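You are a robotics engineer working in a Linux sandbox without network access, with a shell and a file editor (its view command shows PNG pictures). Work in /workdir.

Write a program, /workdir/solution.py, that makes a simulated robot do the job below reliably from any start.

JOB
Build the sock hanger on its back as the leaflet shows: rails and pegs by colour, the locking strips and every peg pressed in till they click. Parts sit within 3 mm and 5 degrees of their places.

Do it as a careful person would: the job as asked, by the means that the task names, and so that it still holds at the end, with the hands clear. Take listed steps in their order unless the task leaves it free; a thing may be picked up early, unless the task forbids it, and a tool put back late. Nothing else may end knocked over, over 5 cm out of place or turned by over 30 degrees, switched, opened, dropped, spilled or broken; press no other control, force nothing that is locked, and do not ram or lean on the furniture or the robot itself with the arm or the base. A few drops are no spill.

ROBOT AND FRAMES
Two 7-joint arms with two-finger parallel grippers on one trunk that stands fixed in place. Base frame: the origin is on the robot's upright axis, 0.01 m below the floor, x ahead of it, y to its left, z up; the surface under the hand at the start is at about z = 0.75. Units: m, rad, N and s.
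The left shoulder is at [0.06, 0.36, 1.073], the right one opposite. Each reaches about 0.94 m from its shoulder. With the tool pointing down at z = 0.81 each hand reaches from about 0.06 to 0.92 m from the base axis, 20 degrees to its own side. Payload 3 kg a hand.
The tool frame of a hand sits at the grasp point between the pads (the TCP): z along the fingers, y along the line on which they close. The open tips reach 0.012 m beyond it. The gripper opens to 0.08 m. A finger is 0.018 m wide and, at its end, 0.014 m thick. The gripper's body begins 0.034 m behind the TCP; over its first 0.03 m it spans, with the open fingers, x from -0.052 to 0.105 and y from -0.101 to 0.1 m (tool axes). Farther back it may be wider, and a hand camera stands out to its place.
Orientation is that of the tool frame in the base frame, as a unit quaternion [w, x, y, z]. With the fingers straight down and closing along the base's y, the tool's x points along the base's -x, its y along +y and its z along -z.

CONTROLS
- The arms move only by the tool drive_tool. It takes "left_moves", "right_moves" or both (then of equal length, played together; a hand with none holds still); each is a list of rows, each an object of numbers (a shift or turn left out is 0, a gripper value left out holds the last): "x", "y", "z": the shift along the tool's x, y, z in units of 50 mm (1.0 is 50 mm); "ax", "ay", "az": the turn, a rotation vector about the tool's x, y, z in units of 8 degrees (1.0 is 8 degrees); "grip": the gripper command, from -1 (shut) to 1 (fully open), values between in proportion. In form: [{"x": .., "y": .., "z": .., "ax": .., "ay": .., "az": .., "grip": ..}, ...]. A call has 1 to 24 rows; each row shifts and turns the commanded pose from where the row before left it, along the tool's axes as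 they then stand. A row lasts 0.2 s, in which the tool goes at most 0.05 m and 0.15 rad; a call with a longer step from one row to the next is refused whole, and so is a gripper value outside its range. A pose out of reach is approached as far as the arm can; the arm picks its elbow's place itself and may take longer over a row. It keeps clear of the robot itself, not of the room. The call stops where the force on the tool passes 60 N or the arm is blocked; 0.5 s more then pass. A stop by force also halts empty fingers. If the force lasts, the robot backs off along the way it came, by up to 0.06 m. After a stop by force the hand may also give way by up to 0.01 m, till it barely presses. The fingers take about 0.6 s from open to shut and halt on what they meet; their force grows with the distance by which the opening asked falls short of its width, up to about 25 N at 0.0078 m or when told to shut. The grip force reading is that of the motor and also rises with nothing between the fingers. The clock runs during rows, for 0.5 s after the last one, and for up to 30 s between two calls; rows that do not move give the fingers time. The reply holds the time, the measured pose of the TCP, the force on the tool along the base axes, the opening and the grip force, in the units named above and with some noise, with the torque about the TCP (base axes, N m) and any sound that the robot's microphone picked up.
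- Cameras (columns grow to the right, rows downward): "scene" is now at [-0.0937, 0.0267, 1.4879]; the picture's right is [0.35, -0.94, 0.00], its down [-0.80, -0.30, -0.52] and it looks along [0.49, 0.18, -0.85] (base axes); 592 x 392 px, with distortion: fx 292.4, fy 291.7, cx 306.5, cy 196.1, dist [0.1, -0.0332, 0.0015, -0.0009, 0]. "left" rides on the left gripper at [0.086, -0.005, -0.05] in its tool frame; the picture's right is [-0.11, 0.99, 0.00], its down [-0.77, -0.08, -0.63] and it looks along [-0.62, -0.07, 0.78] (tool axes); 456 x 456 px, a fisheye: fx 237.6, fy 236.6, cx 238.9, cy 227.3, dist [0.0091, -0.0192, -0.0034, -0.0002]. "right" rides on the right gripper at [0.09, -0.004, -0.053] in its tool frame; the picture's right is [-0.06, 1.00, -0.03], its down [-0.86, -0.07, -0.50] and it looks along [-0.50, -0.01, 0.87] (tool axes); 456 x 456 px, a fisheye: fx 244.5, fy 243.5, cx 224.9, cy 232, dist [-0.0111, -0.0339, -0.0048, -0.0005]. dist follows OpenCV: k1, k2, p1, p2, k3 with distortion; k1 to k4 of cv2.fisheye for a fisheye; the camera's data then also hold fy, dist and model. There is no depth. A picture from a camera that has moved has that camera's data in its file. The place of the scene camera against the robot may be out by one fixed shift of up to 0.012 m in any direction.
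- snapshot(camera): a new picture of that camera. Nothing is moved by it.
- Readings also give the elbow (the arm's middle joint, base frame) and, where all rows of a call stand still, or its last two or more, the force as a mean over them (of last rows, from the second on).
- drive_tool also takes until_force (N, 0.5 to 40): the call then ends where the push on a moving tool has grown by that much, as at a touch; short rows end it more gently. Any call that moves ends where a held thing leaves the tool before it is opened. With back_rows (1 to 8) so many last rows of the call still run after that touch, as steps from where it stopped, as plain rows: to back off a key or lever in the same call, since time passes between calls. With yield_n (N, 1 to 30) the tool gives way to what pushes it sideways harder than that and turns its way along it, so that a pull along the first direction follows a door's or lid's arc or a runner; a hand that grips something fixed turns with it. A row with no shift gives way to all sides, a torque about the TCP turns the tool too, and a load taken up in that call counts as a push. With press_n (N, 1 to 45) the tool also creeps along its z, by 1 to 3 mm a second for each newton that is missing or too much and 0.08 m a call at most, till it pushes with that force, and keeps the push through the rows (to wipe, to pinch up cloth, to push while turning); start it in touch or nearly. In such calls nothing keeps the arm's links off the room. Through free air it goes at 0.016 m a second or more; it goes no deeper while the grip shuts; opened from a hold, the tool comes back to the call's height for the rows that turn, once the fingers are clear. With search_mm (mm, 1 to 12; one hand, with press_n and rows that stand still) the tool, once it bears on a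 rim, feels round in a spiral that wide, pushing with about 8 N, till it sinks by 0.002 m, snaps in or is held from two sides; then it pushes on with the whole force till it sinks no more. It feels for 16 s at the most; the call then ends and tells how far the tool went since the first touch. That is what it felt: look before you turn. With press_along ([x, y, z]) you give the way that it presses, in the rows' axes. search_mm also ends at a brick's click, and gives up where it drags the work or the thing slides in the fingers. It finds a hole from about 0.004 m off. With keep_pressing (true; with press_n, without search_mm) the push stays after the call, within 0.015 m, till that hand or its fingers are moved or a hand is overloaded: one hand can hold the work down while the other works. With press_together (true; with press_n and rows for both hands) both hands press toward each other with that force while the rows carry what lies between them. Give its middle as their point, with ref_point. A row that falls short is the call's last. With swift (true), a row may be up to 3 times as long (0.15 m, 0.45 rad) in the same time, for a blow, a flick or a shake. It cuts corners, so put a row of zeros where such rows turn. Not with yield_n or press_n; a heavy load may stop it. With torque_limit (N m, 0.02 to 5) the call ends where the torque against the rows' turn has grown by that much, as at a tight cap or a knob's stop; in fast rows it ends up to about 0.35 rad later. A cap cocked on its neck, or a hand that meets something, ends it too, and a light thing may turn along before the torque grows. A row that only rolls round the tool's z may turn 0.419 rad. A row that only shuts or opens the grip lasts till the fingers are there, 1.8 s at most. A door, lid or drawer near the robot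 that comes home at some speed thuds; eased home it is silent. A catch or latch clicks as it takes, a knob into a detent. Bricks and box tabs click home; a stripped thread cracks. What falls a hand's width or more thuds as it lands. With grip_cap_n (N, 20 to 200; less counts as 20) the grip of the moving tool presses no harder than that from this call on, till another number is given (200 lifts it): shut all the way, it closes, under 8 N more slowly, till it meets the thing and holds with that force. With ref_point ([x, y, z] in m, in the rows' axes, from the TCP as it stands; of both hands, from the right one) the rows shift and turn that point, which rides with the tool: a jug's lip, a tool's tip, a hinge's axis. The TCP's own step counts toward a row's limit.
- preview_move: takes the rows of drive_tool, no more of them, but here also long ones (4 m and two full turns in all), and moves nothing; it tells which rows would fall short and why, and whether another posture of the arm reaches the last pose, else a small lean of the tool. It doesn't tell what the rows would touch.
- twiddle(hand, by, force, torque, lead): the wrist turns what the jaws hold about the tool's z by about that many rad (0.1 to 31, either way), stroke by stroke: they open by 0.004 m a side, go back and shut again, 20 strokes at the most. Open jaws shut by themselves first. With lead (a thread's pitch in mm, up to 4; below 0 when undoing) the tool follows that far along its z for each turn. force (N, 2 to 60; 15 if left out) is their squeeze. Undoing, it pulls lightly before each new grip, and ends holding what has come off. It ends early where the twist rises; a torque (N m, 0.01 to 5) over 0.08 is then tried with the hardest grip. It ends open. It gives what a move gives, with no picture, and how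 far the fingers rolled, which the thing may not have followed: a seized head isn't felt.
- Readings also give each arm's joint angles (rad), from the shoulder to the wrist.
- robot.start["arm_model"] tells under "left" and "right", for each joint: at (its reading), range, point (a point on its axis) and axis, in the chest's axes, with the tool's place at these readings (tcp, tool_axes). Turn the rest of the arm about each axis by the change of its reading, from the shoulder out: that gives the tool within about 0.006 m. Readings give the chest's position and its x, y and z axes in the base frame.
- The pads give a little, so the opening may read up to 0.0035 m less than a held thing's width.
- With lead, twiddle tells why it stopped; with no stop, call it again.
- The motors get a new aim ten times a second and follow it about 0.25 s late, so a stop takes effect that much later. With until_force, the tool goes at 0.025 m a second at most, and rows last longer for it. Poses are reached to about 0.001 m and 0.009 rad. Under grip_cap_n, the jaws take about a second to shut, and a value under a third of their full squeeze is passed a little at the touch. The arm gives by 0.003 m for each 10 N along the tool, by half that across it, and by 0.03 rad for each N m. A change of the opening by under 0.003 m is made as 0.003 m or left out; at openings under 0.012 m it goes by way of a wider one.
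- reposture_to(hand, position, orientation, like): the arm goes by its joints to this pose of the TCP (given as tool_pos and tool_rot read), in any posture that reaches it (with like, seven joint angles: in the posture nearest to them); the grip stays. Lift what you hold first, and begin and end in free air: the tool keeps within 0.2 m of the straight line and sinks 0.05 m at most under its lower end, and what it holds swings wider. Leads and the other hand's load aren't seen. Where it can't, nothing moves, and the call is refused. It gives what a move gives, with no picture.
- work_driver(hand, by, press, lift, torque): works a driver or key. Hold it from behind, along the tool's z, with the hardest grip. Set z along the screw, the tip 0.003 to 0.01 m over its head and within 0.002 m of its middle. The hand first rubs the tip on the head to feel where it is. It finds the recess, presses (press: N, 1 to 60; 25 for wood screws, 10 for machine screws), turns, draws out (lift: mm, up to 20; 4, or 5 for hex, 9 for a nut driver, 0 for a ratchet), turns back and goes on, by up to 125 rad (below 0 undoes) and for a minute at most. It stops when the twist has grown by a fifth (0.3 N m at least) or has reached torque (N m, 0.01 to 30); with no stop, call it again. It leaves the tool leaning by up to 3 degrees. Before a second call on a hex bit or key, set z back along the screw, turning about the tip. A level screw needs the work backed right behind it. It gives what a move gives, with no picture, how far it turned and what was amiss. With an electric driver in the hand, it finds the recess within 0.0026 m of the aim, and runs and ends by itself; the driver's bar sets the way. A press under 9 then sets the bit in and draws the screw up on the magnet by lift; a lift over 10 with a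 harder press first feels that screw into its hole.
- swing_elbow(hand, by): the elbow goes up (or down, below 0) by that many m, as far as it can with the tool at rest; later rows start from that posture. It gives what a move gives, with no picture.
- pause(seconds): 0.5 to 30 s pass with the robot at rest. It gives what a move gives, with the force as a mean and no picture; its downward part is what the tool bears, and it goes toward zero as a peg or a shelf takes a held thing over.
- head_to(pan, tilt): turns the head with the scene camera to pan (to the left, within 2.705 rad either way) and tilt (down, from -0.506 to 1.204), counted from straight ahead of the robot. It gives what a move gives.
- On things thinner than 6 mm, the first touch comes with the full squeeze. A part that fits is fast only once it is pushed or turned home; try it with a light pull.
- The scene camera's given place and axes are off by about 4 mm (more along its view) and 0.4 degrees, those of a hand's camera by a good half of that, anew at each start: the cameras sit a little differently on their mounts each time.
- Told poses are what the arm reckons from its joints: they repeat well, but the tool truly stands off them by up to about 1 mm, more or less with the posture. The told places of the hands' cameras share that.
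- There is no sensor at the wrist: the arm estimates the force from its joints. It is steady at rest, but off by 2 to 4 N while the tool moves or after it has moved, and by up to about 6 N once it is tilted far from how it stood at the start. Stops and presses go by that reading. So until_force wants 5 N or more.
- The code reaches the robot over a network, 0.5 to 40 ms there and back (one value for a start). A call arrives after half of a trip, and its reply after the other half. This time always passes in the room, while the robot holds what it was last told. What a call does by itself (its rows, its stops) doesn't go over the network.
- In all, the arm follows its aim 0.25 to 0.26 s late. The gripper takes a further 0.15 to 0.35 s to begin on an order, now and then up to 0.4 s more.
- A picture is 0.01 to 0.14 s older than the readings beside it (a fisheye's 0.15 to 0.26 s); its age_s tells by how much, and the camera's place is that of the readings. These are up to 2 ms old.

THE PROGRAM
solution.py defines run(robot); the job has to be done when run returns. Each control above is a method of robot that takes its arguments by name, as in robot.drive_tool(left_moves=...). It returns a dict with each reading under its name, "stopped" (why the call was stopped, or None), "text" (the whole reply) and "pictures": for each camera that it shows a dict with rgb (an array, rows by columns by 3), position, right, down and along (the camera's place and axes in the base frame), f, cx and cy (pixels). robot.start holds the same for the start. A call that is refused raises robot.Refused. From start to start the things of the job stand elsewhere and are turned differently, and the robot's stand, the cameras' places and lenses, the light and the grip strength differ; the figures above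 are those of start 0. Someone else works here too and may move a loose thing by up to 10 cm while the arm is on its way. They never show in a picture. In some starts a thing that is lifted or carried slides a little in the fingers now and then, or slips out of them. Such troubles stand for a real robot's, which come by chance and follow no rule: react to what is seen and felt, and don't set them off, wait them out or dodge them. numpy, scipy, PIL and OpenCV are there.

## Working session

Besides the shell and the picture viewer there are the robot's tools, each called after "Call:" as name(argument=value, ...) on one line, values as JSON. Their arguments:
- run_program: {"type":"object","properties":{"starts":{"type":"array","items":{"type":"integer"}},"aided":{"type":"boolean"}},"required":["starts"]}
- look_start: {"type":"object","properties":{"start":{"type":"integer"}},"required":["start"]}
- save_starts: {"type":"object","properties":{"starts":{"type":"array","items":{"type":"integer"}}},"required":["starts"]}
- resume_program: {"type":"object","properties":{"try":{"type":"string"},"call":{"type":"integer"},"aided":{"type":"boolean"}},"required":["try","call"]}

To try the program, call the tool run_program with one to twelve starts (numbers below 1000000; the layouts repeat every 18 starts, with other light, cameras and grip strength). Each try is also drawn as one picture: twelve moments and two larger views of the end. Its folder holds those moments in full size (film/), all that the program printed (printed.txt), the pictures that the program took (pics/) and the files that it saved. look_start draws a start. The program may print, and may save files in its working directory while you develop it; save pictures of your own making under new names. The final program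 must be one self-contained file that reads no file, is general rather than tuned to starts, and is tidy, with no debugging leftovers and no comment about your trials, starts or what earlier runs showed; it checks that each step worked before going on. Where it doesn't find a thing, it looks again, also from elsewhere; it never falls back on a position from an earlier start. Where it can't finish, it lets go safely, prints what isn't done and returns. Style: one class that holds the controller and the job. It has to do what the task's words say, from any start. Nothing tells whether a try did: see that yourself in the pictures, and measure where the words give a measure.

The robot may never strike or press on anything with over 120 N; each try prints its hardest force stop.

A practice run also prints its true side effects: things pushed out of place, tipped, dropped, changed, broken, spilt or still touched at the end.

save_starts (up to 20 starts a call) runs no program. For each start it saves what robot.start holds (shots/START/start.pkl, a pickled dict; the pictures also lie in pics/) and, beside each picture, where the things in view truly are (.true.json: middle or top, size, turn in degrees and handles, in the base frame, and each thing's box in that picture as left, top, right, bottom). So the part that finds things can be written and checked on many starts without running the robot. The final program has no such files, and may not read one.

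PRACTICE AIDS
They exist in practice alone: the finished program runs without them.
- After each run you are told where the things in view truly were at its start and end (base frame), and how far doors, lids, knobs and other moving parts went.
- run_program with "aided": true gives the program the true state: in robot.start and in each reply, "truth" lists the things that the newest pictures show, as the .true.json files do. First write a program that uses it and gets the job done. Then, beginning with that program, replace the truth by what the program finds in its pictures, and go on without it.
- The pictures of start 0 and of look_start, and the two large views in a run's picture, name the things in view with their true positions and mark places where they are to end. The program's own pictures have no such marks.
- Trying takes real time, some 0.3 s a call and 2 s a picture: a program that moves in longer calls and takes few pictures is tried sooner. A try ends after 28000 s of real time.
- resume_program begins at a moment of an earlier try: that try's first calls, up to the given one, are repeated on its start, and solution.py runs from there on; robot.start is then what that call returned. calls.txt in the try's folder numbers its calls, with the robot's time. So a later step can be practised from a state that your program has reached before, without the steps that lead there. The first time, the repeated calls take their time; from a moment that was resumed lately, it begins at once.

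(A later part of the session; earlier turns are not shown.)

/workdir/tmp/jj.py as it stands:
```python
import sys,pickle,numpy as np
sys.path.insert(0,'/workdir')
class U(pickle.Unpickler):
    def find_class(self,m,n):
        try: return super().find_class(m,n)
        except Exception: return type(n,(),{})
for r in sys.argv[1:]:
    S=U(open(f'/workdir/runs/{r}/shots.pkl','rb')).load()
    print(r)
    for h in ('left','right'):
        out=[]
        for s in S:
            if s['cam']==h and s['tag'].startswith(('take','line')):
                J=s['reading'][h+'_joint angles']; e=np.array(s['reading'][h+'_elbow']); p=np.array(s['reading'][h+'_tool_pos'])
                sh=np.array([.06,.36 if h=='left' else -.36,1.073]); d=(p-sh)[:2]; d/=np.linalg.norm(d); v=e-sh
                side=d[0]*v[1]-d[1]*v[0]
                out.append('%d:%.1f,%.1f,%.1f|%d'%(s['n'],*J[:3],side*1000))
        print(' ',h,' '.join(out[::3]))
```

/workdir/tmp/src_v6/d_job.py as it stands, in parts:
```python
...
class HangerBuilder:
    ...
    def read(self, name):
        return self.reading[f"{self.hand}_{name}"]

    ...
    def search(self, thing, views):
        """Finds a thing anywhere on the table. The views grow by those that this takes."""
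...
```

```bash
cd /workdir && sed -i 's/out\[::3\]/out[::int(__import__("os").environ.get("K",3))]/' tmp/jj.py && K=1 python3 tmp/jj.py 032_start84 | tail -1; python3 tmp/jj.py 025_start64 025_start65 025_start67 025_start68 024_start57 024_start59 | cut -c1-700; grep -h "J \[" runs/02[45]_start*/trace.txt runs/032_start85/trace.txt| grep -E "yaw -?6[456]" | sed 's/.* drive \([lr]\).*J \[\([^]]*\)\].*/\1 \2/' | sort | uniq -c | sort -k2,2 -k5,5g | awk '{print $1,$2,$3,$4,$5}' | tr '\n' ';' | cut -c1-3500
```

```text
  right 155:0.2,0.4,-0.1|13 161:0.8,0.9,-0.1|11 193:0.8,0.9,-0.1|8 212:0.8,1.0,-0.0|3 219:0.8,0.8,-0.0|3 238:0.2,0.9,0.0|0 244:0.8,1.1,0.0|-2 278:0.8,1.1,0.0|-2 323:0.4,0.6,-0.4|62 329:1.0,1.0,-0.4|45 370:2.5,-0.8,-2.2|-149 376:2.9,-1.5,-1.6|-190 432:0.9,0.8,-0.3|37
025_start64
  left 51:0.1,0.4,-0.0|-2 72:-0.1,0.3,-0.1|-12 90:0.0,0.5,-0.0|-7 111:-0.2,0.7,0.1|2 134:0.3,0.3,0.2|30 153:0.2,0.6,0.0|5 180:0.3,0.4,-0.1|-14 216:0.5,0.9,0.3|47 241:0.3,0.3,-0.1|-12 329:0.6,0.9,0.5|64 354:0.3,0.6,0.1|9 383:0.3,0.6,0.1|7 417:0.7,0.8,0.3|49 445:0.5,0.5,0.0|4
  right 255:0.1,0.3,0.1|-15 282:0.5,0.9,0.4|-60
025_start65
  left 50:0.2,0.2,-0.0|-2 68:0.1,0.5,-0.1|-8 87:-0.2,0.4,-0.2|-26 105:0.2,0.3,-0.2|-21 124:0.6,0.5,0.1|20 141:0.3,0.9,0.1|17
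  right 168:0.1,0.7,-0.0|6 198:0.9,0.8,0.0|-2 231:0.4,0.8,0.6|-85 263:0.8,0.8,0.1|-7 295:0.8,0.7,0.1|-14 331:0.3,0.8,-0.1|19 356:0.6,0.6,0.1|-17 388:0.6,0.7,0.1|-13 429:-0.0,0.5,0.1|-14 454:0.5,0.6,0.1|-20
025_start67
  left 48:0.3,0.3,-0.1|-18 73:0.4,0.6,-0.0|-4 91:0.6,0.7,-0.1|-9 109:0.4,0.5,-0.1|-13 127:0.7,0.7,-0.1|-16 145:0.4,0.3,0.1|13 165:0.9,1.0,-0.2|-22 197:0.4,0.3,-0.2|-19 223:0.3,0.4,-0.1|-16 251:0.3,0.4,-0.1|-10 278:0.4,0.3,-0.1|-7 305:0.4,0.3,-0.0|-1
  right 318:0.3,0.7,0.0|-5 343:0.5,0.9,0.2|-32 371:0.5,0.6,0.3|-47 395:0.4,0.5,0.0|-3 422:0.0,0.9,0.5|-68 450:0.2,0.7,0.2|-31
025_start68
  left 51:-0.0,0.6,-0.1|-13 69:-0.4,0.6,-0.1|-21 87:-0.1,0.6,-0.2|-24 105:0.1,0.2,0.1|12 124:-0.2,0.8,-0.1|-19 143:-0.0,0.7,0.2|34 166:0.0,0.4,-0.1|-7 194:-0.5,0.6,0.5|76 223:-0.0,0.5,-0.0|-1 252:0.1,0.4,0.0|0 288:0.3,1.0,0.4|59 314:0.2,0.5,0.0|5 373:0.6,0.8,0.2|26 403:0.3,0.4,0.1|9 431:0.3,0.5,0.1|8
  right 330:-0.9,1.2,1.3|-242
024_start57
  left 49:0.5,0.2,-0.2|-20 68:0.4,0.3,-0.4|-39 85:0.8,0.3,-0.4|-47 104:0.6,0.7,-0.0|-6 122:0.3,0.5,-0.5|-79 132:0.9,0.3,-0.1|-5
  right 167:-0.1,0.4,0.2|-18 193:0.1,0.2,0.5|-40 225:-0.4,0.2,0.5|-31 267:-0.3,0.4,0.4|-49 296:-0.2,0.3,0.3|-29 322:0.3,0.6,0.5|-69 354:-0.4,0.4,0.3|-43 384:-0.0,0.3,0.2|-23 409:0.5,0.6,0.5|-68 442:-0.1,0.2,0.1|-7 480:-0.1,0.2,0.0|-2
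024_start59
  left 49:0.5,0.1,-0.2|-7 67:0.4,0.2,-0.5|-48 85:0.6,0.4,-0.4|-60 103:0.5,0.8,-0.2|-28 123:1.0,0.7,-0.4|-84 152:0.2,0.7,-0.5|-80 174:0.7,0.4,-0.5|-56
  right 187:0.1,0.4,0.0|-5 218:0.0,0.4,0.3|-33 245:0.6,0.7,0.4|-52 275:0.6,0.7,0.3|-47 308:0.5,0.7,0.4|-62 342:-0.3,0.6,0.7|-97 371:-0.5,0.5,0.7|-87 398:0.3,0.6,0.4|-57 427:0.3,0.4,0.5|-57
1 l -0.5, -0.3, -0.6,;2 r -0.4, -0.3, -0.7,;
```

```bash
cd /workdir && python3 dev/tr.py 032_start85 170 48 | grep -v "^ fit .* peg 1 v [13]" | cut -c1-170; cat runs/032_start85/printed.txt | cut -c1-1500
```

```text
170 l 1 {'grip_cap_n': 36} 584.3 -193.8 781.9 y 39.2 L-0.0 0.3 F [1.0 1.1 -1.7] g11.3 30.4 
171 l 3 584.1 -193.5 798.4 y 39.2 L0.3 0.1 F [0.5 -0.2 -0.9] g11.3 38.8  | [-1. -0.4 -0.3] t0/0.3
172 l 20 600.0 251.1 836.8 y 5.8 L0.2 0.2 F [0.2 0.5 -0.3] g10.4 33.3  | [-0.6 -0.3 -27.7] t3/0.2
173 snapshot left #46 line blue peg 1
 fit white frame 7 v 1 at [567.8 121.8 730.1] 6.2 d [1.62 0.47 -0.49 0.27 0.03 0.37] sup 0.77 share 0.85 n 623
 fit blue rail 1 v 1 at [555.7 222. 738.5] 6.2 d [0.13 -0.26 -0. -0. 0. 0.05] sup 0.68 share 0.69 n 123
 hold changed [-0. 0. -0. -0. -0. -0.]
 swing 39.8
174 l 6 603.3 232.9 824.4 y 6.2 L0.0 0.2 F [0.9 0.7 -1.0] g10.4 33.4  | [0. -1. -28.3] t3/0.0
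175 l 2 uf7 603.6 233.1 823.1 y 6.2 L0.0 0.2 F [-0.1 0.8 -0.1] g10.4 33.7 STOP  | [-0.3 -1.1 -28.] t3/0.0
176 l 2 603.3 232.9 823.1 y 6.2 L0.0 0.1 F [0.9 1.3 3.5] g10.4 32.8  | [-1. -0.9 -28.] t3/0.1
177 l 2 603.6 232.5 822.9 y 6.2 L0.4 0.4 F [0.4 1.5 9.3] g10.4 33.3  | [-0.1 -0.8 -27.8] t3/0.4
178 l 2 603.5 232.9 822.8 y 6.3 L0.0 0.3 F [1.4 2.0 13.8] g10.4 33.5  | [-0.1 -1. -27.7] t3/0.1
179 l 2 604.3 232.1 822.7 y 6.0 L0.2 0.1 F [-0.1 1.8 19.9] g10.4 33.4  | [-1. -0.2 -27.6] t4/0.3
180 l 2 603.2 232.0 823.2 y 5.8 L0.2 0.1 F [1.1 -0.2 0.5] g10.4 34.1  | [-0.8 -0.1 -28.1] t4/0.3
 pushed blue peg 1 35.5 False first touch [0.3 0.5 35.9]
 swing 1.0
181 l 2 603.6 232.1 831.6 y 5.8 L0.1 0.1 F [1.2 0.2 -0.4] g10.4 33.8  | [-0.3 -0.2 -0.5] t4/0.2
182 l 7 615.6 228.2 850.3 y 6.3 L0.3 10.4 F [0.7 1.4 0.6] g10.4 33.1  | [-0.4 -0.7 -0.7] t14/10.2
183 l 2 uf7 616.0 228.3 821.2 y 6.3 L0.5 10.3 F [1.9 0.5 0.5] g10.4 33.4 STOP  | [-1.8 -0.7 -0.9] t16/10.1
184 l 2 615.7 228.6 821.2 y 5.9 L0.1 10.1 F [1.6 1.7 4.5] g10.4 33.8  | [-1.7 -0.8 -0.8] t16/9.9
185 l 2 616.7 228.0 820.8 y 6.3 L0.2 10.6 F [0.4 3.1 10.1] g10.4 33.4  | [-2.4 -0.2 -0.6] t17/10.3
186 l 2 616.7 228.3 820.8 y 6.3 L-0.1 10.5 F [0.9 1.6 13.8] g10.4 33.9  | [-2.5 -0.3 -0.6] t17/10.2
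187 l 2 616.6 228.2 820.7 y 6.2 L-0.1 10.0 F [2.1 2.3 19.6] g10.4 34.3  | [-2.7 -0.2 -0.5] t17/9.7
188 l 2 616.8 227.7 820.6 y 6.3 L0.3 10.0 F [4.1 1.9 22.7] g10.4 33.7  | [-2.9 0.1 -0.4] t17/9.7
189 l 2 617.0 227.8 820.5 y 5.8 L0.1 10.2 F [5.5 1.7 26.5] g10.4 33.8  | [-3. 0.1 -0.4] t17/10.0
190 l 2 617.4 228.3 820.2 y 6.2 L-0.0 10.3 F [7.5 0.0 31.2] g10.4 33.7  | [-3.4 -0.3 -0.1] t18/10.1
191 l 2 609.6 228.9 807.6 y 6.2 L0.0 11.5 F [2.4 0.7 10.8] g10.5 34.2  | [-14. -0.8 4.3] t41/11.2
192 l 2 614.7 228.1 803.0 y 6.1 L0.3 10.3 F [1.8 0.9 8.2] g10.4 32.8  | [-16.1 -1.1 5.9] t44/10.1
193 l 2 615.9 228.4 801.1 y 6.1 L0.3 10.2 F [0.8 0.2 10.6] g10.4 32.9  | [-17.5 -1.2 6.6] t46/10.0
194 l 2 616.8 228.5 800.2 y 6.4 L0.2 10.3 F [2.9 1.3 13.1] g10.4 33.6  | [-17.3 -1.2 6.5] t47/10.1
195 l 2 615.0 227.8 796.9 y 6.1 L-0.0 10.3 F [3.4 0.3 10.6] g10.4 32.6  | [-18.9 -1.3 8.6] t52/10.1
196 l 2 615.7 227.8 796.1 y 6.1 L-0.0 10.2 F [3.0 -0.4 12.9] g10.4 32.9  | [-19.8 -1.2 9.3] t54/10.0
197 l 2 616.1 227.3 794.2 y 6.1 L0.3 10.6 F [3.3 -1.0 15.5] g10.4 32.9  | [-21.1 -0.8 9.8] t56/10.3
198 l 2 616.2 227.9 793.5 y 6.6 L0.1 10.1 F [2.4 -2.5 17.7] g10.4 32.4  | [-21.6 -1. 10.6] t57/9.9
199 l 2 616.0 228.2 791.1 y 6.2 L0.1 10.3 F [2.7 -3.0 19.5] g10.4 33.9  | [-22.5 -0.4 11.8] t60/10.1
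200 l 2 615.3 228.1 789.3 y 6.1 L0.1 10.5 F [1.8 -2.9 20.9] g10.4 33.7  | [-23. -0.3 13.5] t62/10.2
201 l 2 615.8 228.4 787.5 y 6.2 L0.1 10.5 F [3.3 -3.9 21.5] g10.4 33.5  | [-24.8 -0.4 15.] t67/10.2
202 l 2 616.5 228.7 785.5 y 6.1 L0.2 10.3 F [4.5 -2.9 22.3] g10.5 34.1  | [-25.9 -0.7 16.9] t71/10.1
203 l 2 615.7 229.1 782.8 y 6.1 L0.3 10.4 F [4.6 -0.3 21.4] g10.5 34.3  | [-27.5 -0. 19.3] t77/10.2
204 l 3 615.3 228.6 782.7 y 6.0 L-0.1 10.3 F [-0.3 -1.1 1.3] g10.5 33.7  | [-27.4 -0.5 20.5] t78/10.1
 pushed blue peg 1 -30.5 False first touch [-1. -0. 7.9]
205 l 3 615.3 228.6 799.4 y 6.0 L-0.1 10.3 F [0.8 0.5 -1.5] g10.5 34.3  | [-27.3 -0.5 19.8] t78/10.1
206 snapshot left #47 out
 fit white frame 7 v 1 at [569.2 120.2 730.2] 13.3 d [1.16 -1.67 -0.33 0.12 -0. 7.03] sup 0.05 share 0.44 n 576
207 l 1 uf7 615.3 229.4 782.6 y 6.0 L-0.1 10.3 F [-0.3 1.6 1.0] g10.5 33.5 STOP  | [-27.4 -0.3 20.6] t78/10.1
208 l 1 615.5 229.0 782.6 y 6.0 L-0.1 10.3 F [0.6 1.4 1.3] g19.5 0.1 
209 l 5 624.8 229.7 831.5 y 6.0 L-0.1 10.3 F [-0.3 0.1 -2.0] g19.5 0.1 
210 l 10 611.7 234.2 861.3 y 38.5 L0.3 10.5 F [0.5 0.7 -0.7] g79.9 0.1 
211 snapshot left #48 out
212 l 14 612.3 225.9 860.0 y -13.8 L0.3 -0.2 F [1.2 1.4 -0.5] g79.9 0.0 
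213 snapshot left #49 out
214 l 14 608.2 218.4 861.3 y -65.7 L-0.1 10.6 F [0.5 1.0 -0.5] g79.9 0.1 
215 snapshot left #50 out
 fit white frame 8 v 3 at [567.1 119.7 730.4] 13.3 d [-1.02 -2.03 -0.18 0.2 0.05 7.09] sup 0.02 share 0.41 n 2231
-- take blue peg 1 left 1.57 [0. 0. 50.45 0. 0. 0.] gap 29.3 to blue rail 0.052000000000000005 0
216 l 16 620.5 230.4 810.7 y 6.0 L-0.3 10.0 F [-0.3 0.4 -1.0] g29.1 0.1 
217 snapshot left #51 take blue peg 1
 fit white frame 8 v 1 at [572.4 120.9 728.8] 8.3 d [4.47 -1.38 -1.72 0.1 0.05 2.04] sup 0.03 share 0.08 n 600
The sock hanger is built.
s0.938 G49  yRl. gRlw{slid@80 -1 1 t0}. bRl{slid@98 -1 -2 t0}. pRl. oSl! oSl.P! bPl{slid@172 1 -27 t3}s40f-27.0{slid@190 -3 1 t18}{slid@191 -11 4 t41}{slid@192 -2 2 t44}{slid@195 -3 3 t52}{slid@198 -3 2 t57}{slid@200 -1 3 t62}{slid@202 -3 3 t71}{slid@203 -2 2 t77}^-30.5@204(WEDGED@204)(search white frame@219)?/6.4:72 sh0.35?/6.8:72 sh0.41(LOST@230)(face 0 t17 z27)?lHs-2.../7.5:8!(WEDGED@298) bPr./6.4:7!(WEDGED@347) bPr! | yPr..(WEDGED@423)/2.7:0r.s-2../7.0:8 sh0.42!(WEDGED@500) yPr./7.8:8 sh0.49!(WEDGED@551) yPrs-3! | gPrs-4! gPr! gPr! |/4.1:4. pPr! pPr.{slid@732 2 4 t0}! pPr! |/6.5:6. tilts 
```

```bash
cd /workdir && cat src/a_geometry.py src/b_vision.py
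```

```text
"""Builds the sock hanger: rails, then locking strips, then the pegs colour by colour.

Every thing is found by matching its outline in a top-down map of the pictures, and measured by
fitting the edges of its model. A held part and its seat are measured in one and the same picture.

Poses are 4 x 4 matrices in the base frame. A hand's frame sits at the TCP, with z toward the
wrist, y along the closing line and x away from the camera. A part's frame has z up from its
underside and y across the two faces by which it is gripped. Sizes are those of a kit of scale 1.
"""
from contextlib import suppress
from itertools import product
from types import SimpleNamespace as Record

import cv2
import numpy as np
from numpy.linalg import inv, norm
from scipy.ndimage import gaussian_filter1d
from scipy.spatial.transform import Rotation

MM = 0.001
DEG = np.pi / 180

COLOURS = ("blue", "yellow", "green", "pink")  # in the order of the leaflet's steps
HUES = {  # middle and half width in degrees, least saturation
    "blue": (215, 28, 0.36), "yellow": (55, 14, 0.36), "green": (122, 42, 0.23),
    "pink": (334, 30, 0.14), "orange": (27, 15, 0.46), "wood": (33, 14, 0.22),
}

FRAME_HALF = (100 * MM, 140 * MM)
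FRAME_TOP = 22 * MM
BEAM_X = 90 * MM
STUD_Y, STUD_HEIGHT = 72 * MM, 7 * MM
SLOT_Y = (108 * MM, 36 * MM, -36 * MM, -108 * MM)
SLOT_FLOOR = 8 * MM
RAIL = (186 * MM, 16 * MM, 13.6 * MM)
STRIP = (260 * MM, 20 * MM, 11.6 * MM)
HOLE_X = (52 * MM, 0.0, -52 * MM)
BLOCK = (160 * MM, 200 * MM, 16.3 * MM)
BLOCK_HOLES = tuple(product((-55 * MM, 0.0, 55 * MM), (-75 * MM, -25 * MM, 25 * MM, 75 * MM)))
PEG = (20.4 * MM, 12 * MM, 71.2 * MM)
PEG_FLANK = np.array([(10.2, 15), (7.65, 43), (7.95, 58), (4, 71.2)]) * MM  # x and z
PEG_FOOT = np.array([(2.2, 0, 0), (7.5, 0, 9), (10.2, 0, 15)]) * MM  # corners of stem, collar and flank
STEM = 9 * MM
LEAFLET_WIDTH, LEAFLET_HEIGHT, LEAFLET_LEAN = 420 * MM, 297 * MM, 30 * DEG
TIN = (210 * MM, 210 * MM, 110 * MM)


# ---------------------------------------------------------------- poses

def shift(x=0.0, y=0.0, z=0.0):
    pose = np.eye(4)
    pose[:3, 3] = x, y, z
    return pose


def turn(x=0.0, y=0.0, z=0.0):
    pose = np.eye(4)
    pose[:3, :3] = cv2.Rodrigues(np.array([x, y, z], float))[0]
    return pose


def twist(six):
    return shift(*six[:3]) @ turn(*six[3:6])


def untwist(pose):
    return np.r_[pose[:3, 3], Rotation.from_matrix(pose[:3, :3]).as_rotvec()]


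def carry(pose, points):
    return np.asarray(points, float) @ pose[:3, :3].T + pose[:3, 3]


def wrap(angle, period=2 * np.pi):
    return (angle + period / 2) % period - period / 2


def heading(pose):
    return np.arctan2(pose[1, 0] - pose[0, 1], pose[0, 0] + pose[1, 1])


def tilt(pose):
    return np.arccos(np.clip(pose[2, 2], -1, 1))


def level(x, y, z, yaw):
    return shift(x, y, z) @ turn(z=yaw)


def raised(pose, by):
    return shift(z=by) @ pose


def at_height(pose, z):
    return raised(pose, z - pose[2, 3])


def apart(first, second):
    """The distance and the angle between two poses."""
    six = untwist(inv(first) @ second)
    return norm(six[:3]), norm(six[3:])


def unit(vectors):
    return vectors / (norm(vectors, axis=-1, keepdims=True) + 1e-12)


def spread(x, y, z, about_x, about_y, about_z):
    """How far a pose may be off along and about its own axes, given in mm and degrees."""
    return np.array([x * MM, y * MM, z * MM, about_x * DEG, about_y * DEG, about_z * DEG])


HALF_TURN = turn(z=np.pi)
TOOL_TO_HAND = turn(y=np.pi)


# ---------------------------------------------------------------- shapes
# A shape has boxes (lowest and highest corner), which hide what is behind them, a skin of points
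# that the hands keep clear of, and edge samples.
# A sample has seven rows: point, tangent, normal and extent of either face, and (cue, 0, 0).
# Holes and dots are marks: they tell a bar's top from its other faces.

OUTLINE, HOLE, DOT = range(3)


def edge(start, end, face, other=None, step=3 * MM):
    start, end = np.array(start, float), np.array(end, float)
    length = norm(end - start)
    along = (end - start) / length
    other = other or (-np.array(face[0]), face[1])
    margin = min(2 * MM, length / 4)
    count = int(np.clip(length / step, 5, 40))
    return [[start + along * s, along, *face, *other, (OUTLINE, 0, 0)]
            for s in np.linspace(margin, length - margin, count)]


def ring(x, y, z, radius, cue, outward=2.5 * MM):
    samples = []
    for angle in np.arange(0, 360, 15) * DEG:
        out = np.array([np.cos(angle), np.sin(angle), 0])
        samples.append([(x, y, z) + out * radius, (-out[1], out[0], 0), (0, 0, 1), out * outward,
                        (0, 0, -1), out * outward, (cue, 0, 0)])
    return samples


def prism(outline, low, high, breadth, rims=(0, 1), skip=(), step=3 * MM):
    """The edges of an upright prism with a counter-clockwise outline."""
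    corners = np.c_[np.array(outline, float), np.zeros(len(outline))]
    sides = np.roll(corners, -1, 0) - corners
    normals = unit(np.cross(sides, (0, 0, 1)))
    samples = []
    for i, (corner, side, normal) in enumerate(zip(corners, sides, normals)):
        for rim in () if i in skip else rims:
            up = np.array([0, 0, 2 * rim - 1.0])
            start = corner + (0, 0, (low, high)[rim])
            samples += edge(start, start + side, (up, -normal * breadth),
                            (normal, -up * (high - low)), step)
        if len(rims) == 2:
            samples += edge(corner + (0, 0, low), corner + (0, 0, high), (normal, side),
                            (normals[i - 1], -sides[i - 1]), step)
    return samples


def rectangle(half_x, half_y, x=0.0, y=0.0):
    return [(x + i * half_x, y + j * half_y) for i, j in ((1, -1), (1, 1), (-1, 1), (-1, -1))]


def box(half_x, half_y, low, high, x=0.0, y=0.0):
    return (x - half_x, y - half_y, low), (x + half_x, y + half_y, high)


def box_corners(boxes):
    return np.array([corner for limits in boxes for corner in product(*limits.T)])


def box_tops(boxes, step=6 * MM):
    """Points spread over the top faces of the boxes."""
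    points = []
    for low, high in boxes:
        xs, ys = (np.linspace(low[i], high[i], 2 + int((high[i] - low[i]) / step)) for i in (0, 1))
        points += product(xs, ys, [high[2]])
    return np.array(points)


def shape_of(samples, boxes, size, skin=None):
    boxes, skin = np.array(boxes, float), box_tops(boxes) if skin is None else skin
    return Record(edges=np.array(samples, float), boxes=boxes, size=np.array(size), skin=skin,
                  hull=np.r_[skin, box_corners(boxes)], side=np.eye(4), righted=None)


def moved_edges(pose, samples):
    samples = np.array(samples, float)
    samples[:, :6] = samples[:, :6] @ pose[:3, :3].T
    samples[:, 0] += pose[:3, 3]
    return samples


def slab_shape(size, rings):
    half = size[0] / 2, size[1] / 2
    samples = prism(rectangle(*half), 0, size[2], min(size[1], 20 * MM))
    for x, y, radius, cue in rings:
        samples += ring(x, y, size[2], radius, cue)
    return shape_of(samples, [box(*half, 0, size[2])], size)


def frame_shape():
    (outer, end), inner, back, half = FRAME_HALF, 80 * MM, 93.6 * MM, 8.6 * MM
    beam = [(inner, -end), (outer, -end), (outer, end), (inner, end)]
    for y in SLOT_Y:
        beam += [(inner, y + half), (back, y + half), (back, y - half), (inner, y - half)]
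    samples = prism(rectangle(9 * MM, 128 * MM), 0, 6 * MM, 18 * MM, rims=(1,), skip=(1, 3))
    boxes = [box(9 * MM, 128 * MM, 0, 6 * MM)]
    for side in (1, -1):
        samples += prism(side * np.array(beam), 0, FRAME_TOP, 10 * MM, rims=(1,))
        samples += prism(rectangle(inner, 6 * MM, y=side * 134 * MM), 0, 12 * MM, 12 * MM,
                         rims=(1,), skip=(0, 2))
        for y in SLOT_Y:
            border = y + side * 12 * MM
            samples += edge((-7 * MM, border, 6 * MM), (7 * MM, border, 6 * MM),
                            ((0, 0, 1), (0, side * 6 * MM, 0)))
        boxes += [box(10 * MM, end, 0, FRAME_TOP, x=side * BEAM_X),
                  box(inner, 6 * MM, 0, 12 * MM, y=side * 134 * MM)]
        boxes += [box(3 * MM, 3 * MM, FRAME_TOP, FRAME_TOP + STUD_HEIGHT, side * BEAM_X, y)
                  for y in (STUD_Y, -STUD_Y)]
    return shape_of(samples, boxes, (2 * outer, 2 * end, FRAME_TOP))


def peg_shape():
    outline, half = np.r_[PEG_FLANK, PEG_FLANK[::-1] * (-1, 1)], PEG[1] / 2
    body = prism(outline, -half, half, 5 * MM, skip=(len(outline) - 1,), step=1.5 * MM)
    stem = prism(rectangle(2.2 * MM, 2.2 * MM), 0, STEM, 4 * MM)
    boxes = [box(9.5 * MM, half, STEM, 36 * MM), box(8 * MM, half, 36 * MM, 62 * MM),
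             box(6 * MM, half, 62 * MM, PEG[2]), box(2.5 * MM, 2.5 * MM, 0, STEM)]
    return shape_of([*moved_edges(turn(x=np.pi / 2), body), *(row for row in stem if row[0][2] < STEM)], boxes, PEG)


def leaflet_shape():
    """The sheet leans back from its foot line, which runs along y."""
    half = LEAFLET_HEIGHT / 2, LEAFLET_WIDTH / 2
    stand = shift(z=4.5 * MM) @ turn(y=LEAFLET_LEAN - np.pi / 2) @ shift(x=half[0])
    samples = moved_edges(stand, prism(rectangle(*half), -0.01 * MM, 0, 20 * MM, rims=(1,)))
    return shape_of(samples, [box(20 * MM, half[1], 0, 5 * MM, x=20 * MM)], (0, LEAFLET_WIDTH, 0),
                    carry(stand, box_tops([box(*half, 0, 0)], 9 * MM)))


def lying_shape(shape, quarters, righted):
    """The shape in a frame that has x along it and z up from the face on which it lies.

    `side` is that frame within the shape's own, `righted` the shape a quarter turn nearer to upright.
    """
    side = turn(y=-np.pi / 2 * (shape.size[2] > shape.size[0])) @ turn(x=quarters * np.pi / 2)
    size = abs(shape.size @ side[:3, :3])
    side = shift(z=shape.size[2] / 2) @ side @ shift(z=-size[2] / 2)
    lying = shape_of(moved_edges(inv(side), shape.edges), np.sort(carry(inv(side), shape.boxes), axis=1), size)
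    lying.side, lying.righted = side, righted
    return lying


def ways_to_lie(kind):
    shape = SHAPES[kind]
    if kind == "peg":
        return [lying_shape(shape, quarters, shape) for quarters in (0, 1)]
    sides = [lying_shape(shape, quarters, shape) for quarters in (1, -1)]
    return [shape, *sides, lying_shape(shape, 2, sides[0])]


def hand_boxes(gap):
    """Four boxes round the gripper's body, its camera and the wrist, then six round the fingers."""
    boxes = [box(24 * MM, 102 * MM, 34 * MM, 50 * MM), box(32 * MM, 104 * MM, 50 * MM, 130 * MM),
             box(79 * MM, 22 * MM, 34 * MM, 70 * MM, x=-26 * MM), box(50 * MM, 50 * MM, 130 * MM, 270 * MM)]
    for side in (1, -1):
        for thick, low, high in ((14, -12, 8), (20, 8, 15), (27, 15, 34)):
            boxes.append(box(10 * MM, thick * MM / 2, low * MM, high * MM,
                             y=side * (gap + thick * MM) / 2))
    return np.array(boxes)


SHAPES = {
    "frame": frame_shape(),
    "rail": slab_shape(RAIL, [(x, 0, 3.2 * MM, HOLE) for x in HOLE_X]),
    "strip": slab_shape(STRIP, [(x, 0, 5 * MM, DOT) for x in (STUD_Y, -STUD_Y)]),
    "block": slab_shape(BLOCK, []),
    "peg": peg_shape(),
    "leaflet": leaflet_shape(),
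    "tin": shape_of([], [box(TIN[0] * x, TIN[1] * y, 0, TIN[2]) for x, y in ((0.5, 0.2), (0.38, 0.38), (0.2, 0.5))], TIN),
}
LYING = {kind: ways_to_lie(kind) for kind in ("rail", "strip", "peg")}


def squared(hold, height):
    """A part's pose in the hand once the pads have centred it and turned it parallel to them."""
    along, across = unit(hold[:3, 0] * (1, 0, 1)), (0, np.sign(hold[1, 1]), 0)
    pose = shift(*carry(hold, (0, 0, height / 2)) * (1, 0, 1))
    pose[:3, :3] = np.c_[along, across, np.cross(along, across)]
    return pose @ shift(z=-height / 2)


def thing_of(kind, colour, number=""):
    """A thing on the table. Its base is the frame or the block, if it sits in one of them."""
    return Record(name=f"{colour} {kind} {number}".strip(), kind=kind, colour=colour, shape=SHAPES[kind],
                  pose=None, base=None, seat=None, done=False)


def hidden(eye, points, pose, boxes, slack=2 * MM):
    """Which points lie behind one of the boxes, seen from the eye. A box round the eye hides nothing."""
    back = inv(pose)
    eye = carry(back, eye)
    rays = carry(back, points) - eye + 1e-9
    first, second = ((boxes[:, None, i] - eye) / rays for i in (0, 1))
    enter, leave = np.minimum(first, second).max(2), np.maximum(first, second).min(2)
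    return ((enter < leave) & (enter > 0) & (enter < 1 - slack / norm(rays, axis=1))).any(0)


def box_distance(points, pose, boxes):
    """The least distance from the points to each box, below zero where a point is inside."""
    local = carry(inv(pose), points)[:, None]
    beyond = np.maximum(boxes[:, 0] - local, local - boxes[:, 1])
    distance = norm(np.maximum(beyond, 0), axis=2) + np.minimum(beyond.max(2), 0)
    return distance.min(0, initial=1.0)


# ---------------------------------------------------------------- pictures

def camera_pose(picture):
    """The camera's pose as the robot tells it."""
    left, _, right = np.linalg.svd(np.array([picture[k] for k in ("right", "down", "along")], float).T)
    pose = shift(*picture["position"])
    pose[:3, :3] = left @ right
    return pose


def balanced(rgb):
    """The picture with its colour cast removed, going by the dark grey table top."""
    rgb = rgb.astype(np.float32)
    coarse = cv2.blur(rgb, (7, 7))[::4, ::4].reshape(-1, 3)
    top = coarse.max(1)
    grey = coarse[(top > 25) & (top < 125) & (top - coarse.min(1) < 0.3 * top)]
    if len(grey) < 200:
        return rgb
    return rgb / np.median(grey / grey.mean(1, keepdims=True), axis=0)


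def view_of(picture, pose, hand=None, gap=0.0):
    rgb = balanced(np.asarray(picture["rgb"]))
    return Record(
        rgb=rgb, hsv=cv2.cvtColor(cv2.GaussianBlur(rgb, (0, 0), 0.7) / 255, cv2.COLOR_RGB2HSV),
        focal=np.array([picture["f"], picture.get("fy", picture["f"])], float),
        centre=np.array([picture["cx"], picture["cy"]], float),
        dist=np.r_[picture.get("dist", ()), np.zeros(5)], fisheye=picture.get("model") == "fisheye",
        pose=pose, hand=hand, gap=gap, masks={})


def lens(view, local):
    """The pixels of points given in the camera's frame."""
    k = view.dist
    if view.fisheye:
        radius = norm(local[:, :2], axis=1) + 1e-12
        angle = np.minimum(np.arctan2(radius, local[:, 2]), 1.35)
        bent = angle * np.polyval([k[3], k[2], k[1], k[0], 1], angle ** 2)
        return local[:, :2] * (bent / radius)[:, None] * view.focal + view.centre
    x, y = np.clip(local[:, :2] / np.maximum(local[:, 2:], 1e-6), -1.6, 1.6).T
    square = x * x + y * y
    gain = np.polyval([k[4], k[1], k[0], 1], square)
    return np.c_[x * gain + 2 * k[2] * x * y + k[3] * (square + 2 * x * x),
                 y * gain + 2 * k[3] * x * y + k[2] * (square + 2 * y * y)] * view.focal + view.centre


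def project(view, points):
    return lens(view, carry(inv(view.pose), points))


def in_sight(view, points, solids=()):
    """Which points are inside the picture and behind neither the hand nor one of the solids."""
    local = carry(inv(view.pose), points)
    pixels = lens(view, local)
    seen = ((pixels > 4) & (pixels < np.array(view.rgb.shape[1::-1]) - 5)).all(1)
    seen &= unit(local)[:, 2] > np.cos(58 * DEG)
    if view.hand is not None:
        solids = [(view.hand, hand_boxes(view.gap)), *solids]
    for pose, boxes in solids:
        seen[seen] = ~hidden(view.pose[:3, 3], points[seen], pose, boxes)
    return seen


def sample(image, pixels, smooth=cv2.INTER_LINEAR):
    pixels = np.asarray(pixels, np.float32)
    if pixels.ndim == 2:
        return sample(image, pixels[None], smooth)[0]
    return cv2.remap(image, pixels[..., 0], pixels[..., 1], smooth, borderMode=cv2.BORDER_REPLICATE)


def ramp(values, middle, width):
    return np.clip((values - middle) / width + 0.5, 0, 1)


def mask(view, colour):
    """How well each pixel has this colour, from 0 to 1."""
    if colour not in view.masks:
        hue, saturation, value = cv2.split(view.hsv)
        if colour == "white":
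            result = ramp(value * (1 - saturation), 0.52, 0.4) * ramp(-saturation, -0.3, 0.2)
        else:
            middle, half, least = HUES[colour]
            result = (ramp(-abs(wrap(hue - middle, 360)), -half, 8) * ramp(saturation, least, 0.14)
                      * ramp(saturation * value, 0.06, 0.05))
        view.masks[colour] = result.astype(np.float32)
    return view.masks[colour]


def blank_out(view, colour, points):
    """Leaves it open whether the part of the picture that the points span has this colour."""
    pixels = project(view, points[carry(inv(view.pose), points)[:, 2] > 0])
    if len(pixels) > 2:
        outline = [cv2.convexHull(np.int32(pixels))]
        cv2.polylines(cv2.fillPoly(mask(view, colour), outline, 0.5), outline, True, 0.5, 5)


# ---------------------------------------------------------------- finding things

CELL = 3 * MM
MAP_X, MAP_Y = np.arange(0.1, 1.1, CELL), np.arange(-0.8, 1.1, CELL)


def top_map(views, colours, z, solids=(), neutral=()):
    """A map of the plane at height z: 1 where it has one of the colours, -1 where not.

    It is 0 where the plane is unseen or has a neutral colour.
    """
    grid = np.stack([*np.meshgrid(MAP_X, MAP_Y, indexing="ij"), np.full((len(MAP_X), len(MAP_Y)), z)], -1)
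    points = grid.reshape(-1, 3)
    total, weights = 0.0, 1e-6
    for view in views:
        image, blank = (np.minimum(sum(mask(view, colour) for colour in some), 1) for some in (colours, neutral))
        weight = in_sight(view, points, solids) / norm(points - view.pose[:3, 3], axis=1) ** 4
        weight = weight.reshape(grid.shape[:2])
        total += weight * sample(np.float32((2 * image - 1) * (1 - blank)), project(view, points).reshape(*weight.shape, 2))
        weights += weight
    return (total / weights).astype(np.float32)


def footprint(boxes, yaw, half, grow=0.0):
    """The turned boxes from above, as a square piece of map round their origin."""
    image = np.zeros((2 * half + 1, 2 * half + 1), np.uint8)
    for low, high in boxes:
        outline = np.array(rectangle(*((high - low)[:2] / 2 + grow - CELL / 2), *(high + low)[:2] / 2))
        cells = outline @ turn(z=yaw)[:2, :2].T / CELL + half
        cv2.fillConvexPoly(image, np.int32(np.round(cells[:, ::-1] * 16)), 1, shift=4)
    return image.astype(np.float32)


def matches(chart, boxes, count, upright=False):
    """The best places (score, x, y, yaw) where the map shows the boxes' footprint and nothing round it.

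    An upright thing covers the map behind it too.
    """
    best, best_yaw = np.full(chart.shape, -1.0), np.zeros(chart.shape)
    half = int((norm(box_corners(boxes)[:, :2], axis=1).max() + 0.05) / CELL)
    outer = boxes - [(0, 0, 0), (30 * MM * upright, 0, 0)]
    for yaw in np.arange(-90, 90, 2.5) * DEG / (1 + upright):
        inside = footprint(boxes, yaw, half)
        around = np.maximum(footprint(outer, yaw, half, 18 * MM * (1 + upright))
                            - footprint(boxes, yaw, half, 6 * MM), 0)
        score = cv2.filter2D(chart, -1, (inside / inside.sum() - around / around.sum()) / 2,
                             borderType=cv2.BORDER_CONSTANT)
        best_yaw[score > best] = yaw
        best = np.maximum(best, score)
    found = []
    for _ in range(count):
        i, j = np.unravel_index(best.argmax(), best.shape)
        found.append((best[i, j], MAP_X[i], MAP_Y[j], best_yaw[i, j]))
        local = np.stack(np.meshgrid(MAP_X - MAP_X[i], MAP_Y - MAP_Y[j], indexing="ij"), -1)
        local = abs(local @ turn(z=best_yaw[i, j])[:2, :2])
        best[(local < box_corners(boxes)[:, :2].max(0) + 10 * MM).all(2)] = -1
    return found


# ---------------------------------------------------------------- measuring things

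def usable_edges(view, edges, pose, scale, solids):
    """The samples that show as a clean step: points, pixels, inward normals and cues."""
    points = edges[:, 0] * scale
    to_camera = inv(view.pose) @ pose
    pixels = lens(view, carry(to_camera, points))
    along = lens(view, carry(to_camera, points + edges[:, 1] * MM)) - pixels
    normals = unit(np.c_[-along[:, 1], along[:, 0]])
    to_eye = inv(to_camera)[:3, 3] - points
    front = np.array([(edges[:, i] * to_eye).sum(1) > 0 for i in (2, 4)])
    width = np.array([((lens(view, carry(to_camera, points + edges[:, i] * scale)) - pixels) * normals).sum(1)
                      for i in (3, 5)])
    front &= abs(width) > 0.3
    inward = np.where(front[0], width[0], width[1])
    keep = (front[0] != front[1]) & (abs(inward) > 2) & (front[0] | (edges[:, 6, 0] == OUTLINE))
    keep[keep] = in_sight(view, carry(pose, points[keep]), solids)
    return points[keep], pixels[keep], (normals * np.sign(inward)[:, None])[keep], edges[keep, 6, 0]


def find_steps(view, colour, pixels, normals, cues, radius):
    """How far along each normal the picture steps into the colour, and whether it does at all."""
    pitch, span = 0.25, 7
    offsets = np.arange(-radius - 2 * span * pitch, radius + 2 * span * pitch + 1e-6, pitch)
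    line = pixels[:, None] + offsets[None, :, None] * normals[:, None]
    aside = np.c_[-normals[:, 1], normals[:, 0]][:, None]
    rgb = sum(sample(view.rgb, line + k * aside, cv2.INTER_CUBIC) for k in (-1, 0, 1)) / 3
    shade = rgb.max(2)
    member = np.where(cues[:, None] == HOLE, shade / (shade.max(1, keepdims=True) + 1),
                      sum(sample(mask(view, colour), line + k * aside) for k in (-1, 1)) / 2)
    slope = gaussian_filter1d(rgb, 2.5, axis=1, order=1, mode="nearest") / pitch
    rise = np.roll(member, -span, 1) - np.roll(member, 2 * span - 3, 1)
    score = norm(slope, axis=2) * np.clip(rise, 0, 0.6) * (1 - 0.4 * (offsets / radius) ** 2)
    rows, at = np.arange(len(pixels)), np.where(abs(offsets) <= radius, score, -1).argmax(1)
    steep = (slope * unit(rgb[rows, at + span] - rgb[rows, at - span])[:, None]).sum(2)
    peak = np.where(abs(np.arange(len(offsets)) - at[:, None]) <= 5, steep, -1e9).argmax(1)
    before, top, after = (steep[rows, peak + k] for k in (-1, 0, 1))
    found = (top >= before) & (top >= after) & (top > 4) & (rise[rows, at] > 0.2)
    fine = np.clip(0.5 * (before - after) / (before - 2 * top + after - 1e-6), -1, 1)
    return offsets[peak] + pitch * fine, found


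def fit(things, guess, views, scale, loose, solids=(), radii=(7, 4, 2.5, 2), camera_loose=()):
    """Fits the edges of things that move as one, from a guess at the pose of the first of them.

    The guess may be off by about `loose`. With camera_loose (six figures for the camera's mount,
    one for the scale) these are fitted too. `support` is the share of the edges that agree, for
    the motion in the plane that they confirm least. Pegs that ride along only hide things.
    """
    sigma = np.r_[loose, 0.25, camera_loose]
    state = np.zeros(14)
    places = [np.eye(4)] + [inv(things[0].pose) @ thing.pose for thing in things[1:]]

    def misses(values, seen):
        body, mount = guess @ twist(values), twist(values[7:13])
        return np.concatenate([
            ((lens(view, carry(inv(view.pose @ mount) @ body, points * (scale + values[13])))
              - target) * normals).sum(1) - values[6] for view, points, target, normals in seen])

    for radius in radii:
        pose, size = guess @ twist(state), scale + state[13]
        own = [(pose @ place, thing.shape.boxes * size) for thing, place in zip(things, places)]
        seen, found, marks = [], np.zeros(0, bool), np.zeros(0, bool)
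        for view, (i, thing) in product(views, enumerate(things)):
            if i and thing.kind == "peg":
                continue
            moved = Record(**{**vars(view), "pose": view.pose @ twist(state[7:13])})
            others = own if thing.kind == "frame" else own[:i] + own[i + 1:]
            points, pixels, normals, cues = usable_edges(moved, thing.shape.edges, own[i][0], size,
                                                         [*solids, *others])
            if len(points):
                offset, hit = find_steps(view, thing.colour, pixels, normals, cues, radius)
                target = pixels + offset[:, None] * normals
                seen.append((view, carry(places[i], points) / size, target, normals))
                found, marks = np.r_[found, hit], np.r_[marks, cues != OUTLINE]
        if found.sum() < 12:
            return Record(pose=guess, support=0.0, share=0.0, marked=0.0, count=len(found), mount=np.eye(4), scale=scale)
        miss = misses(state, seen)
        slopes = np.array([(misses(state + 1e-3 * s * np.eye(14)[i], seen) - miss) * 1e3
                           for i, s in enumerate(sigma)]).T
        before = state[:len(sigma)] / sigma
        step = np.zeros(len(sigma))
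        for tolerance in np.geomspace(radius / 2, max(0.35, radius / 8), 6):
            trust = found / (1 + ((miss + slopes @ step) / tolerance) ** 2) ** 1.5 / 0.6 ** 2
            step = -np.linalg.solve((slopes.T * trust) @ slopes + np.eye(len(sigma)),
                                    slopes.T @ (trust * miss) + before)
        state[:len(sigma)] += step * sigma
    agrees = found & (abs(miss + slopes @ step) < 0.8)
    planar = unit(slopes[:, [0, 1, 5]] / sigma[[0, 1, 5]] * (1, 1, 4 / things[0].shape.size[:2].max()))
    whole, part = planar.T @ planar, planar[agrees].T @ planar[agrees]
    support = np.linalg.eigvals(np.linalg.solve(whole + 0.05 * np.eye(3), part)).real.min()
    return Record(pose=guess @ twist(state), support=support, share=agrees[~marks].mean(), count=len(agrees),
                  marked=(agrees[marks] - 0.25).sum() / (marks.sum() + 12), mount=twist(state[7:13]), scale=scale + state[13])


def merit(result):
    return result.share + result.support + result.marked


def peg_swing(view, colour, hold, scale):
    """Roughly the swing about the TCP that brings a held peg's tip to where the hand's camera sees it."""
    axis = project(view, carry(view.hand @ hold, np.outer(np.arange(45, -70, -0.25) * MM, (0, 0, 1))))
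    hue, saturation, _ = sample(view.hsv, axis, cv2.INTER_NEAREST).T
    hue = wrap(hue - hue[0], 360)
    alike = (abs(hue - np.median(hue[:80])) < 11) & (saturation > 0.6 * np.median(saturation[:80]))
    tip = axis[np.cumsum(np.maximum(alike, sample(mask(view, colour), axis)) - 0.6).argmax()]
    foot, down = np.r_[PEG_FOOT, PEG_FOOT * (-1, 1, 1)] * scale, unit(axis[-1] - axis[0])
    return min(np.arange(-40, 40, 0.25) * DEG, key=lambda swing: abs(
        ((project(view, carry(view.hand @ turn(y=swing) @ hold, foot)) - tip) @ down).max()))
```

```bash
cd /workdir && for d in runs/02*_start* runs/03*_start*; do tr ' ' '\n' < $d/printed.txt >/dev/null; python3 - "$d" <<'E'
import re,sys
s=open(sys.argv[1]+'/printed.txt').read()
for seg in re.split(r' (?=[bygp]P[lr?\[])',s)[1:]:
    if re.search(r'f-?\d',seg): print(sys.argv[1][5:], seg[:230].strip())
E
done
```

```text
022_start51 bPlf0.4f-0.5f-0.3f-1.1f2.3f-1.0f0.7f-1.1f0.3f-1.6!
022_start51 yPlf-0.6f-0.0f0.3f-0.5f0.4f-0.1f0.8f-1.3f1.7.f-0.3!
022_start51 gPl.^f1.2f-0.2f0.4f-0.7f0.4f0.1f1.0f-1.9^f2.1f-2.0^f1.9f0.4f0.1f-0.8f0.3f0.0f-0.0f-1.0{slid@622 -2 2 t15}^f-6.8....{slid@709 -2 2 t9}....{slid@776 -1 2 t15}.f11.5f-0.1{slid@799 -2 3 t26}{slid@800 -3 7 t52}^f19.9f-2.1{slid@819 -1 3
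024_start55 bPrs-4f1.2s-2! yP{kick@246 z1 t6}rs-3f1.6^8.2@263f0.4s-2^8.4@281f0.3^8.7@299f-0.0s7.!
024_start55 yPrs-2f0.0s-2.s-4f1.1s-3^8.3@368f0.1^8.7@385f-0.1^8.3@401f0.2!
024_start55 yPr! gP{kick@446 z0 t3}rs-3f0.5s-2^9.1@463f-0.1^8.4@481f0.1^8.6@499f0.0..!
024_start55 gPrs-3f-0.0s-3!
024_start55 pPrs-2f0.6! tilts 2,2,
024_start57 yPrs-7f1.4s-6^7.9@244f0.6s8!
024_start57 pPrs-2f2.0.!
024_start58 bPrs-4f1.4s-2.!
024_start59 pPr.s2f1.7s5!
024_start61 bPl.^8.2@185f0.3.!
024_start61 bPl.s-3f0.5s-2!
024_start61 bPr^8.2@261f0.4.l!
024_start61 yPls-3f0.6^8.4@351f0.0s3!
024_start61 yPrs-8f0.5s-8^8.1@398f0.2^8.2@416f0.3s8!
024_start61 pPr^7.7@543f1.0s4.!
024_start62 bPrs-4f0.5s-4!
024_start62 bPrs-4f0.2s-3!
024_start62 yPrs-3f0.4s-3.!
024_start62 yPrs-3f-0.1s-3^8.8@764f0.2!
024_start62 yPrs-3f-0.3s-4!
024_start62 gPrs-4f-0.3s-4^8.7@825f0.1.!
024_start62 gPrs-2f-0.3s-3!
024_start62 gPrs-4f-0.2s-4!
024_start62 pPrs-3f0.6s-3..!
024_start62 pPrs-2f0.5!
025_start58 yPr.s2.^5.0@301(search white frame@306)f1.9s40(down@314)(LOST@318)(face 1 t3 z3)lHs-2^3.4@357f5.2s3^8.5@372f0.1s2^8.4@388f-0.0s3!
025_start64 yPr! yP{kick@302 z-15 t0}ls20f-15.9!
025_start68 pPl{slid@424 3 1 t4}.! pP{kick@448 z-17 t0}ls18f-17.0! tilts 3,
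025_start76 pPrs30f-22.2!
025_start76 pPr^5.9@450f0.7! tilts
030_start81 yPr.!/4.1:4. yP{kick@329 z-15 t0}rs18f-14.6{slid@355 2 4 t8}!/5.0:7./3.3:2./3.1:6.
031_start83 bPr.^8.0@275f0.9!
032_start84 bPrs-2{slid@175 -2 8 t6}^-7.5@189f8.1.r{slid@233 -3 7 t4}!
032_start84 bPr{slid@259 5 9 t7}^-8.2@274f8.1s-5.ls-3!
032_start85 bPl{slid@172 1 -27 t3}s40f-27.0{slid@190 -3 1 t18}{slid@191 -11 4 t41}{slid@192 -2 2 t44}{slid@195 -3 3 t52}{slid@198 -3 2 t57}{slid@200 -1 3 t62}{slid@202 -3 3 t71}{slid@203 -2 2 t77}^-30.5@204(WEDGED@204)(search white frame@219)
```

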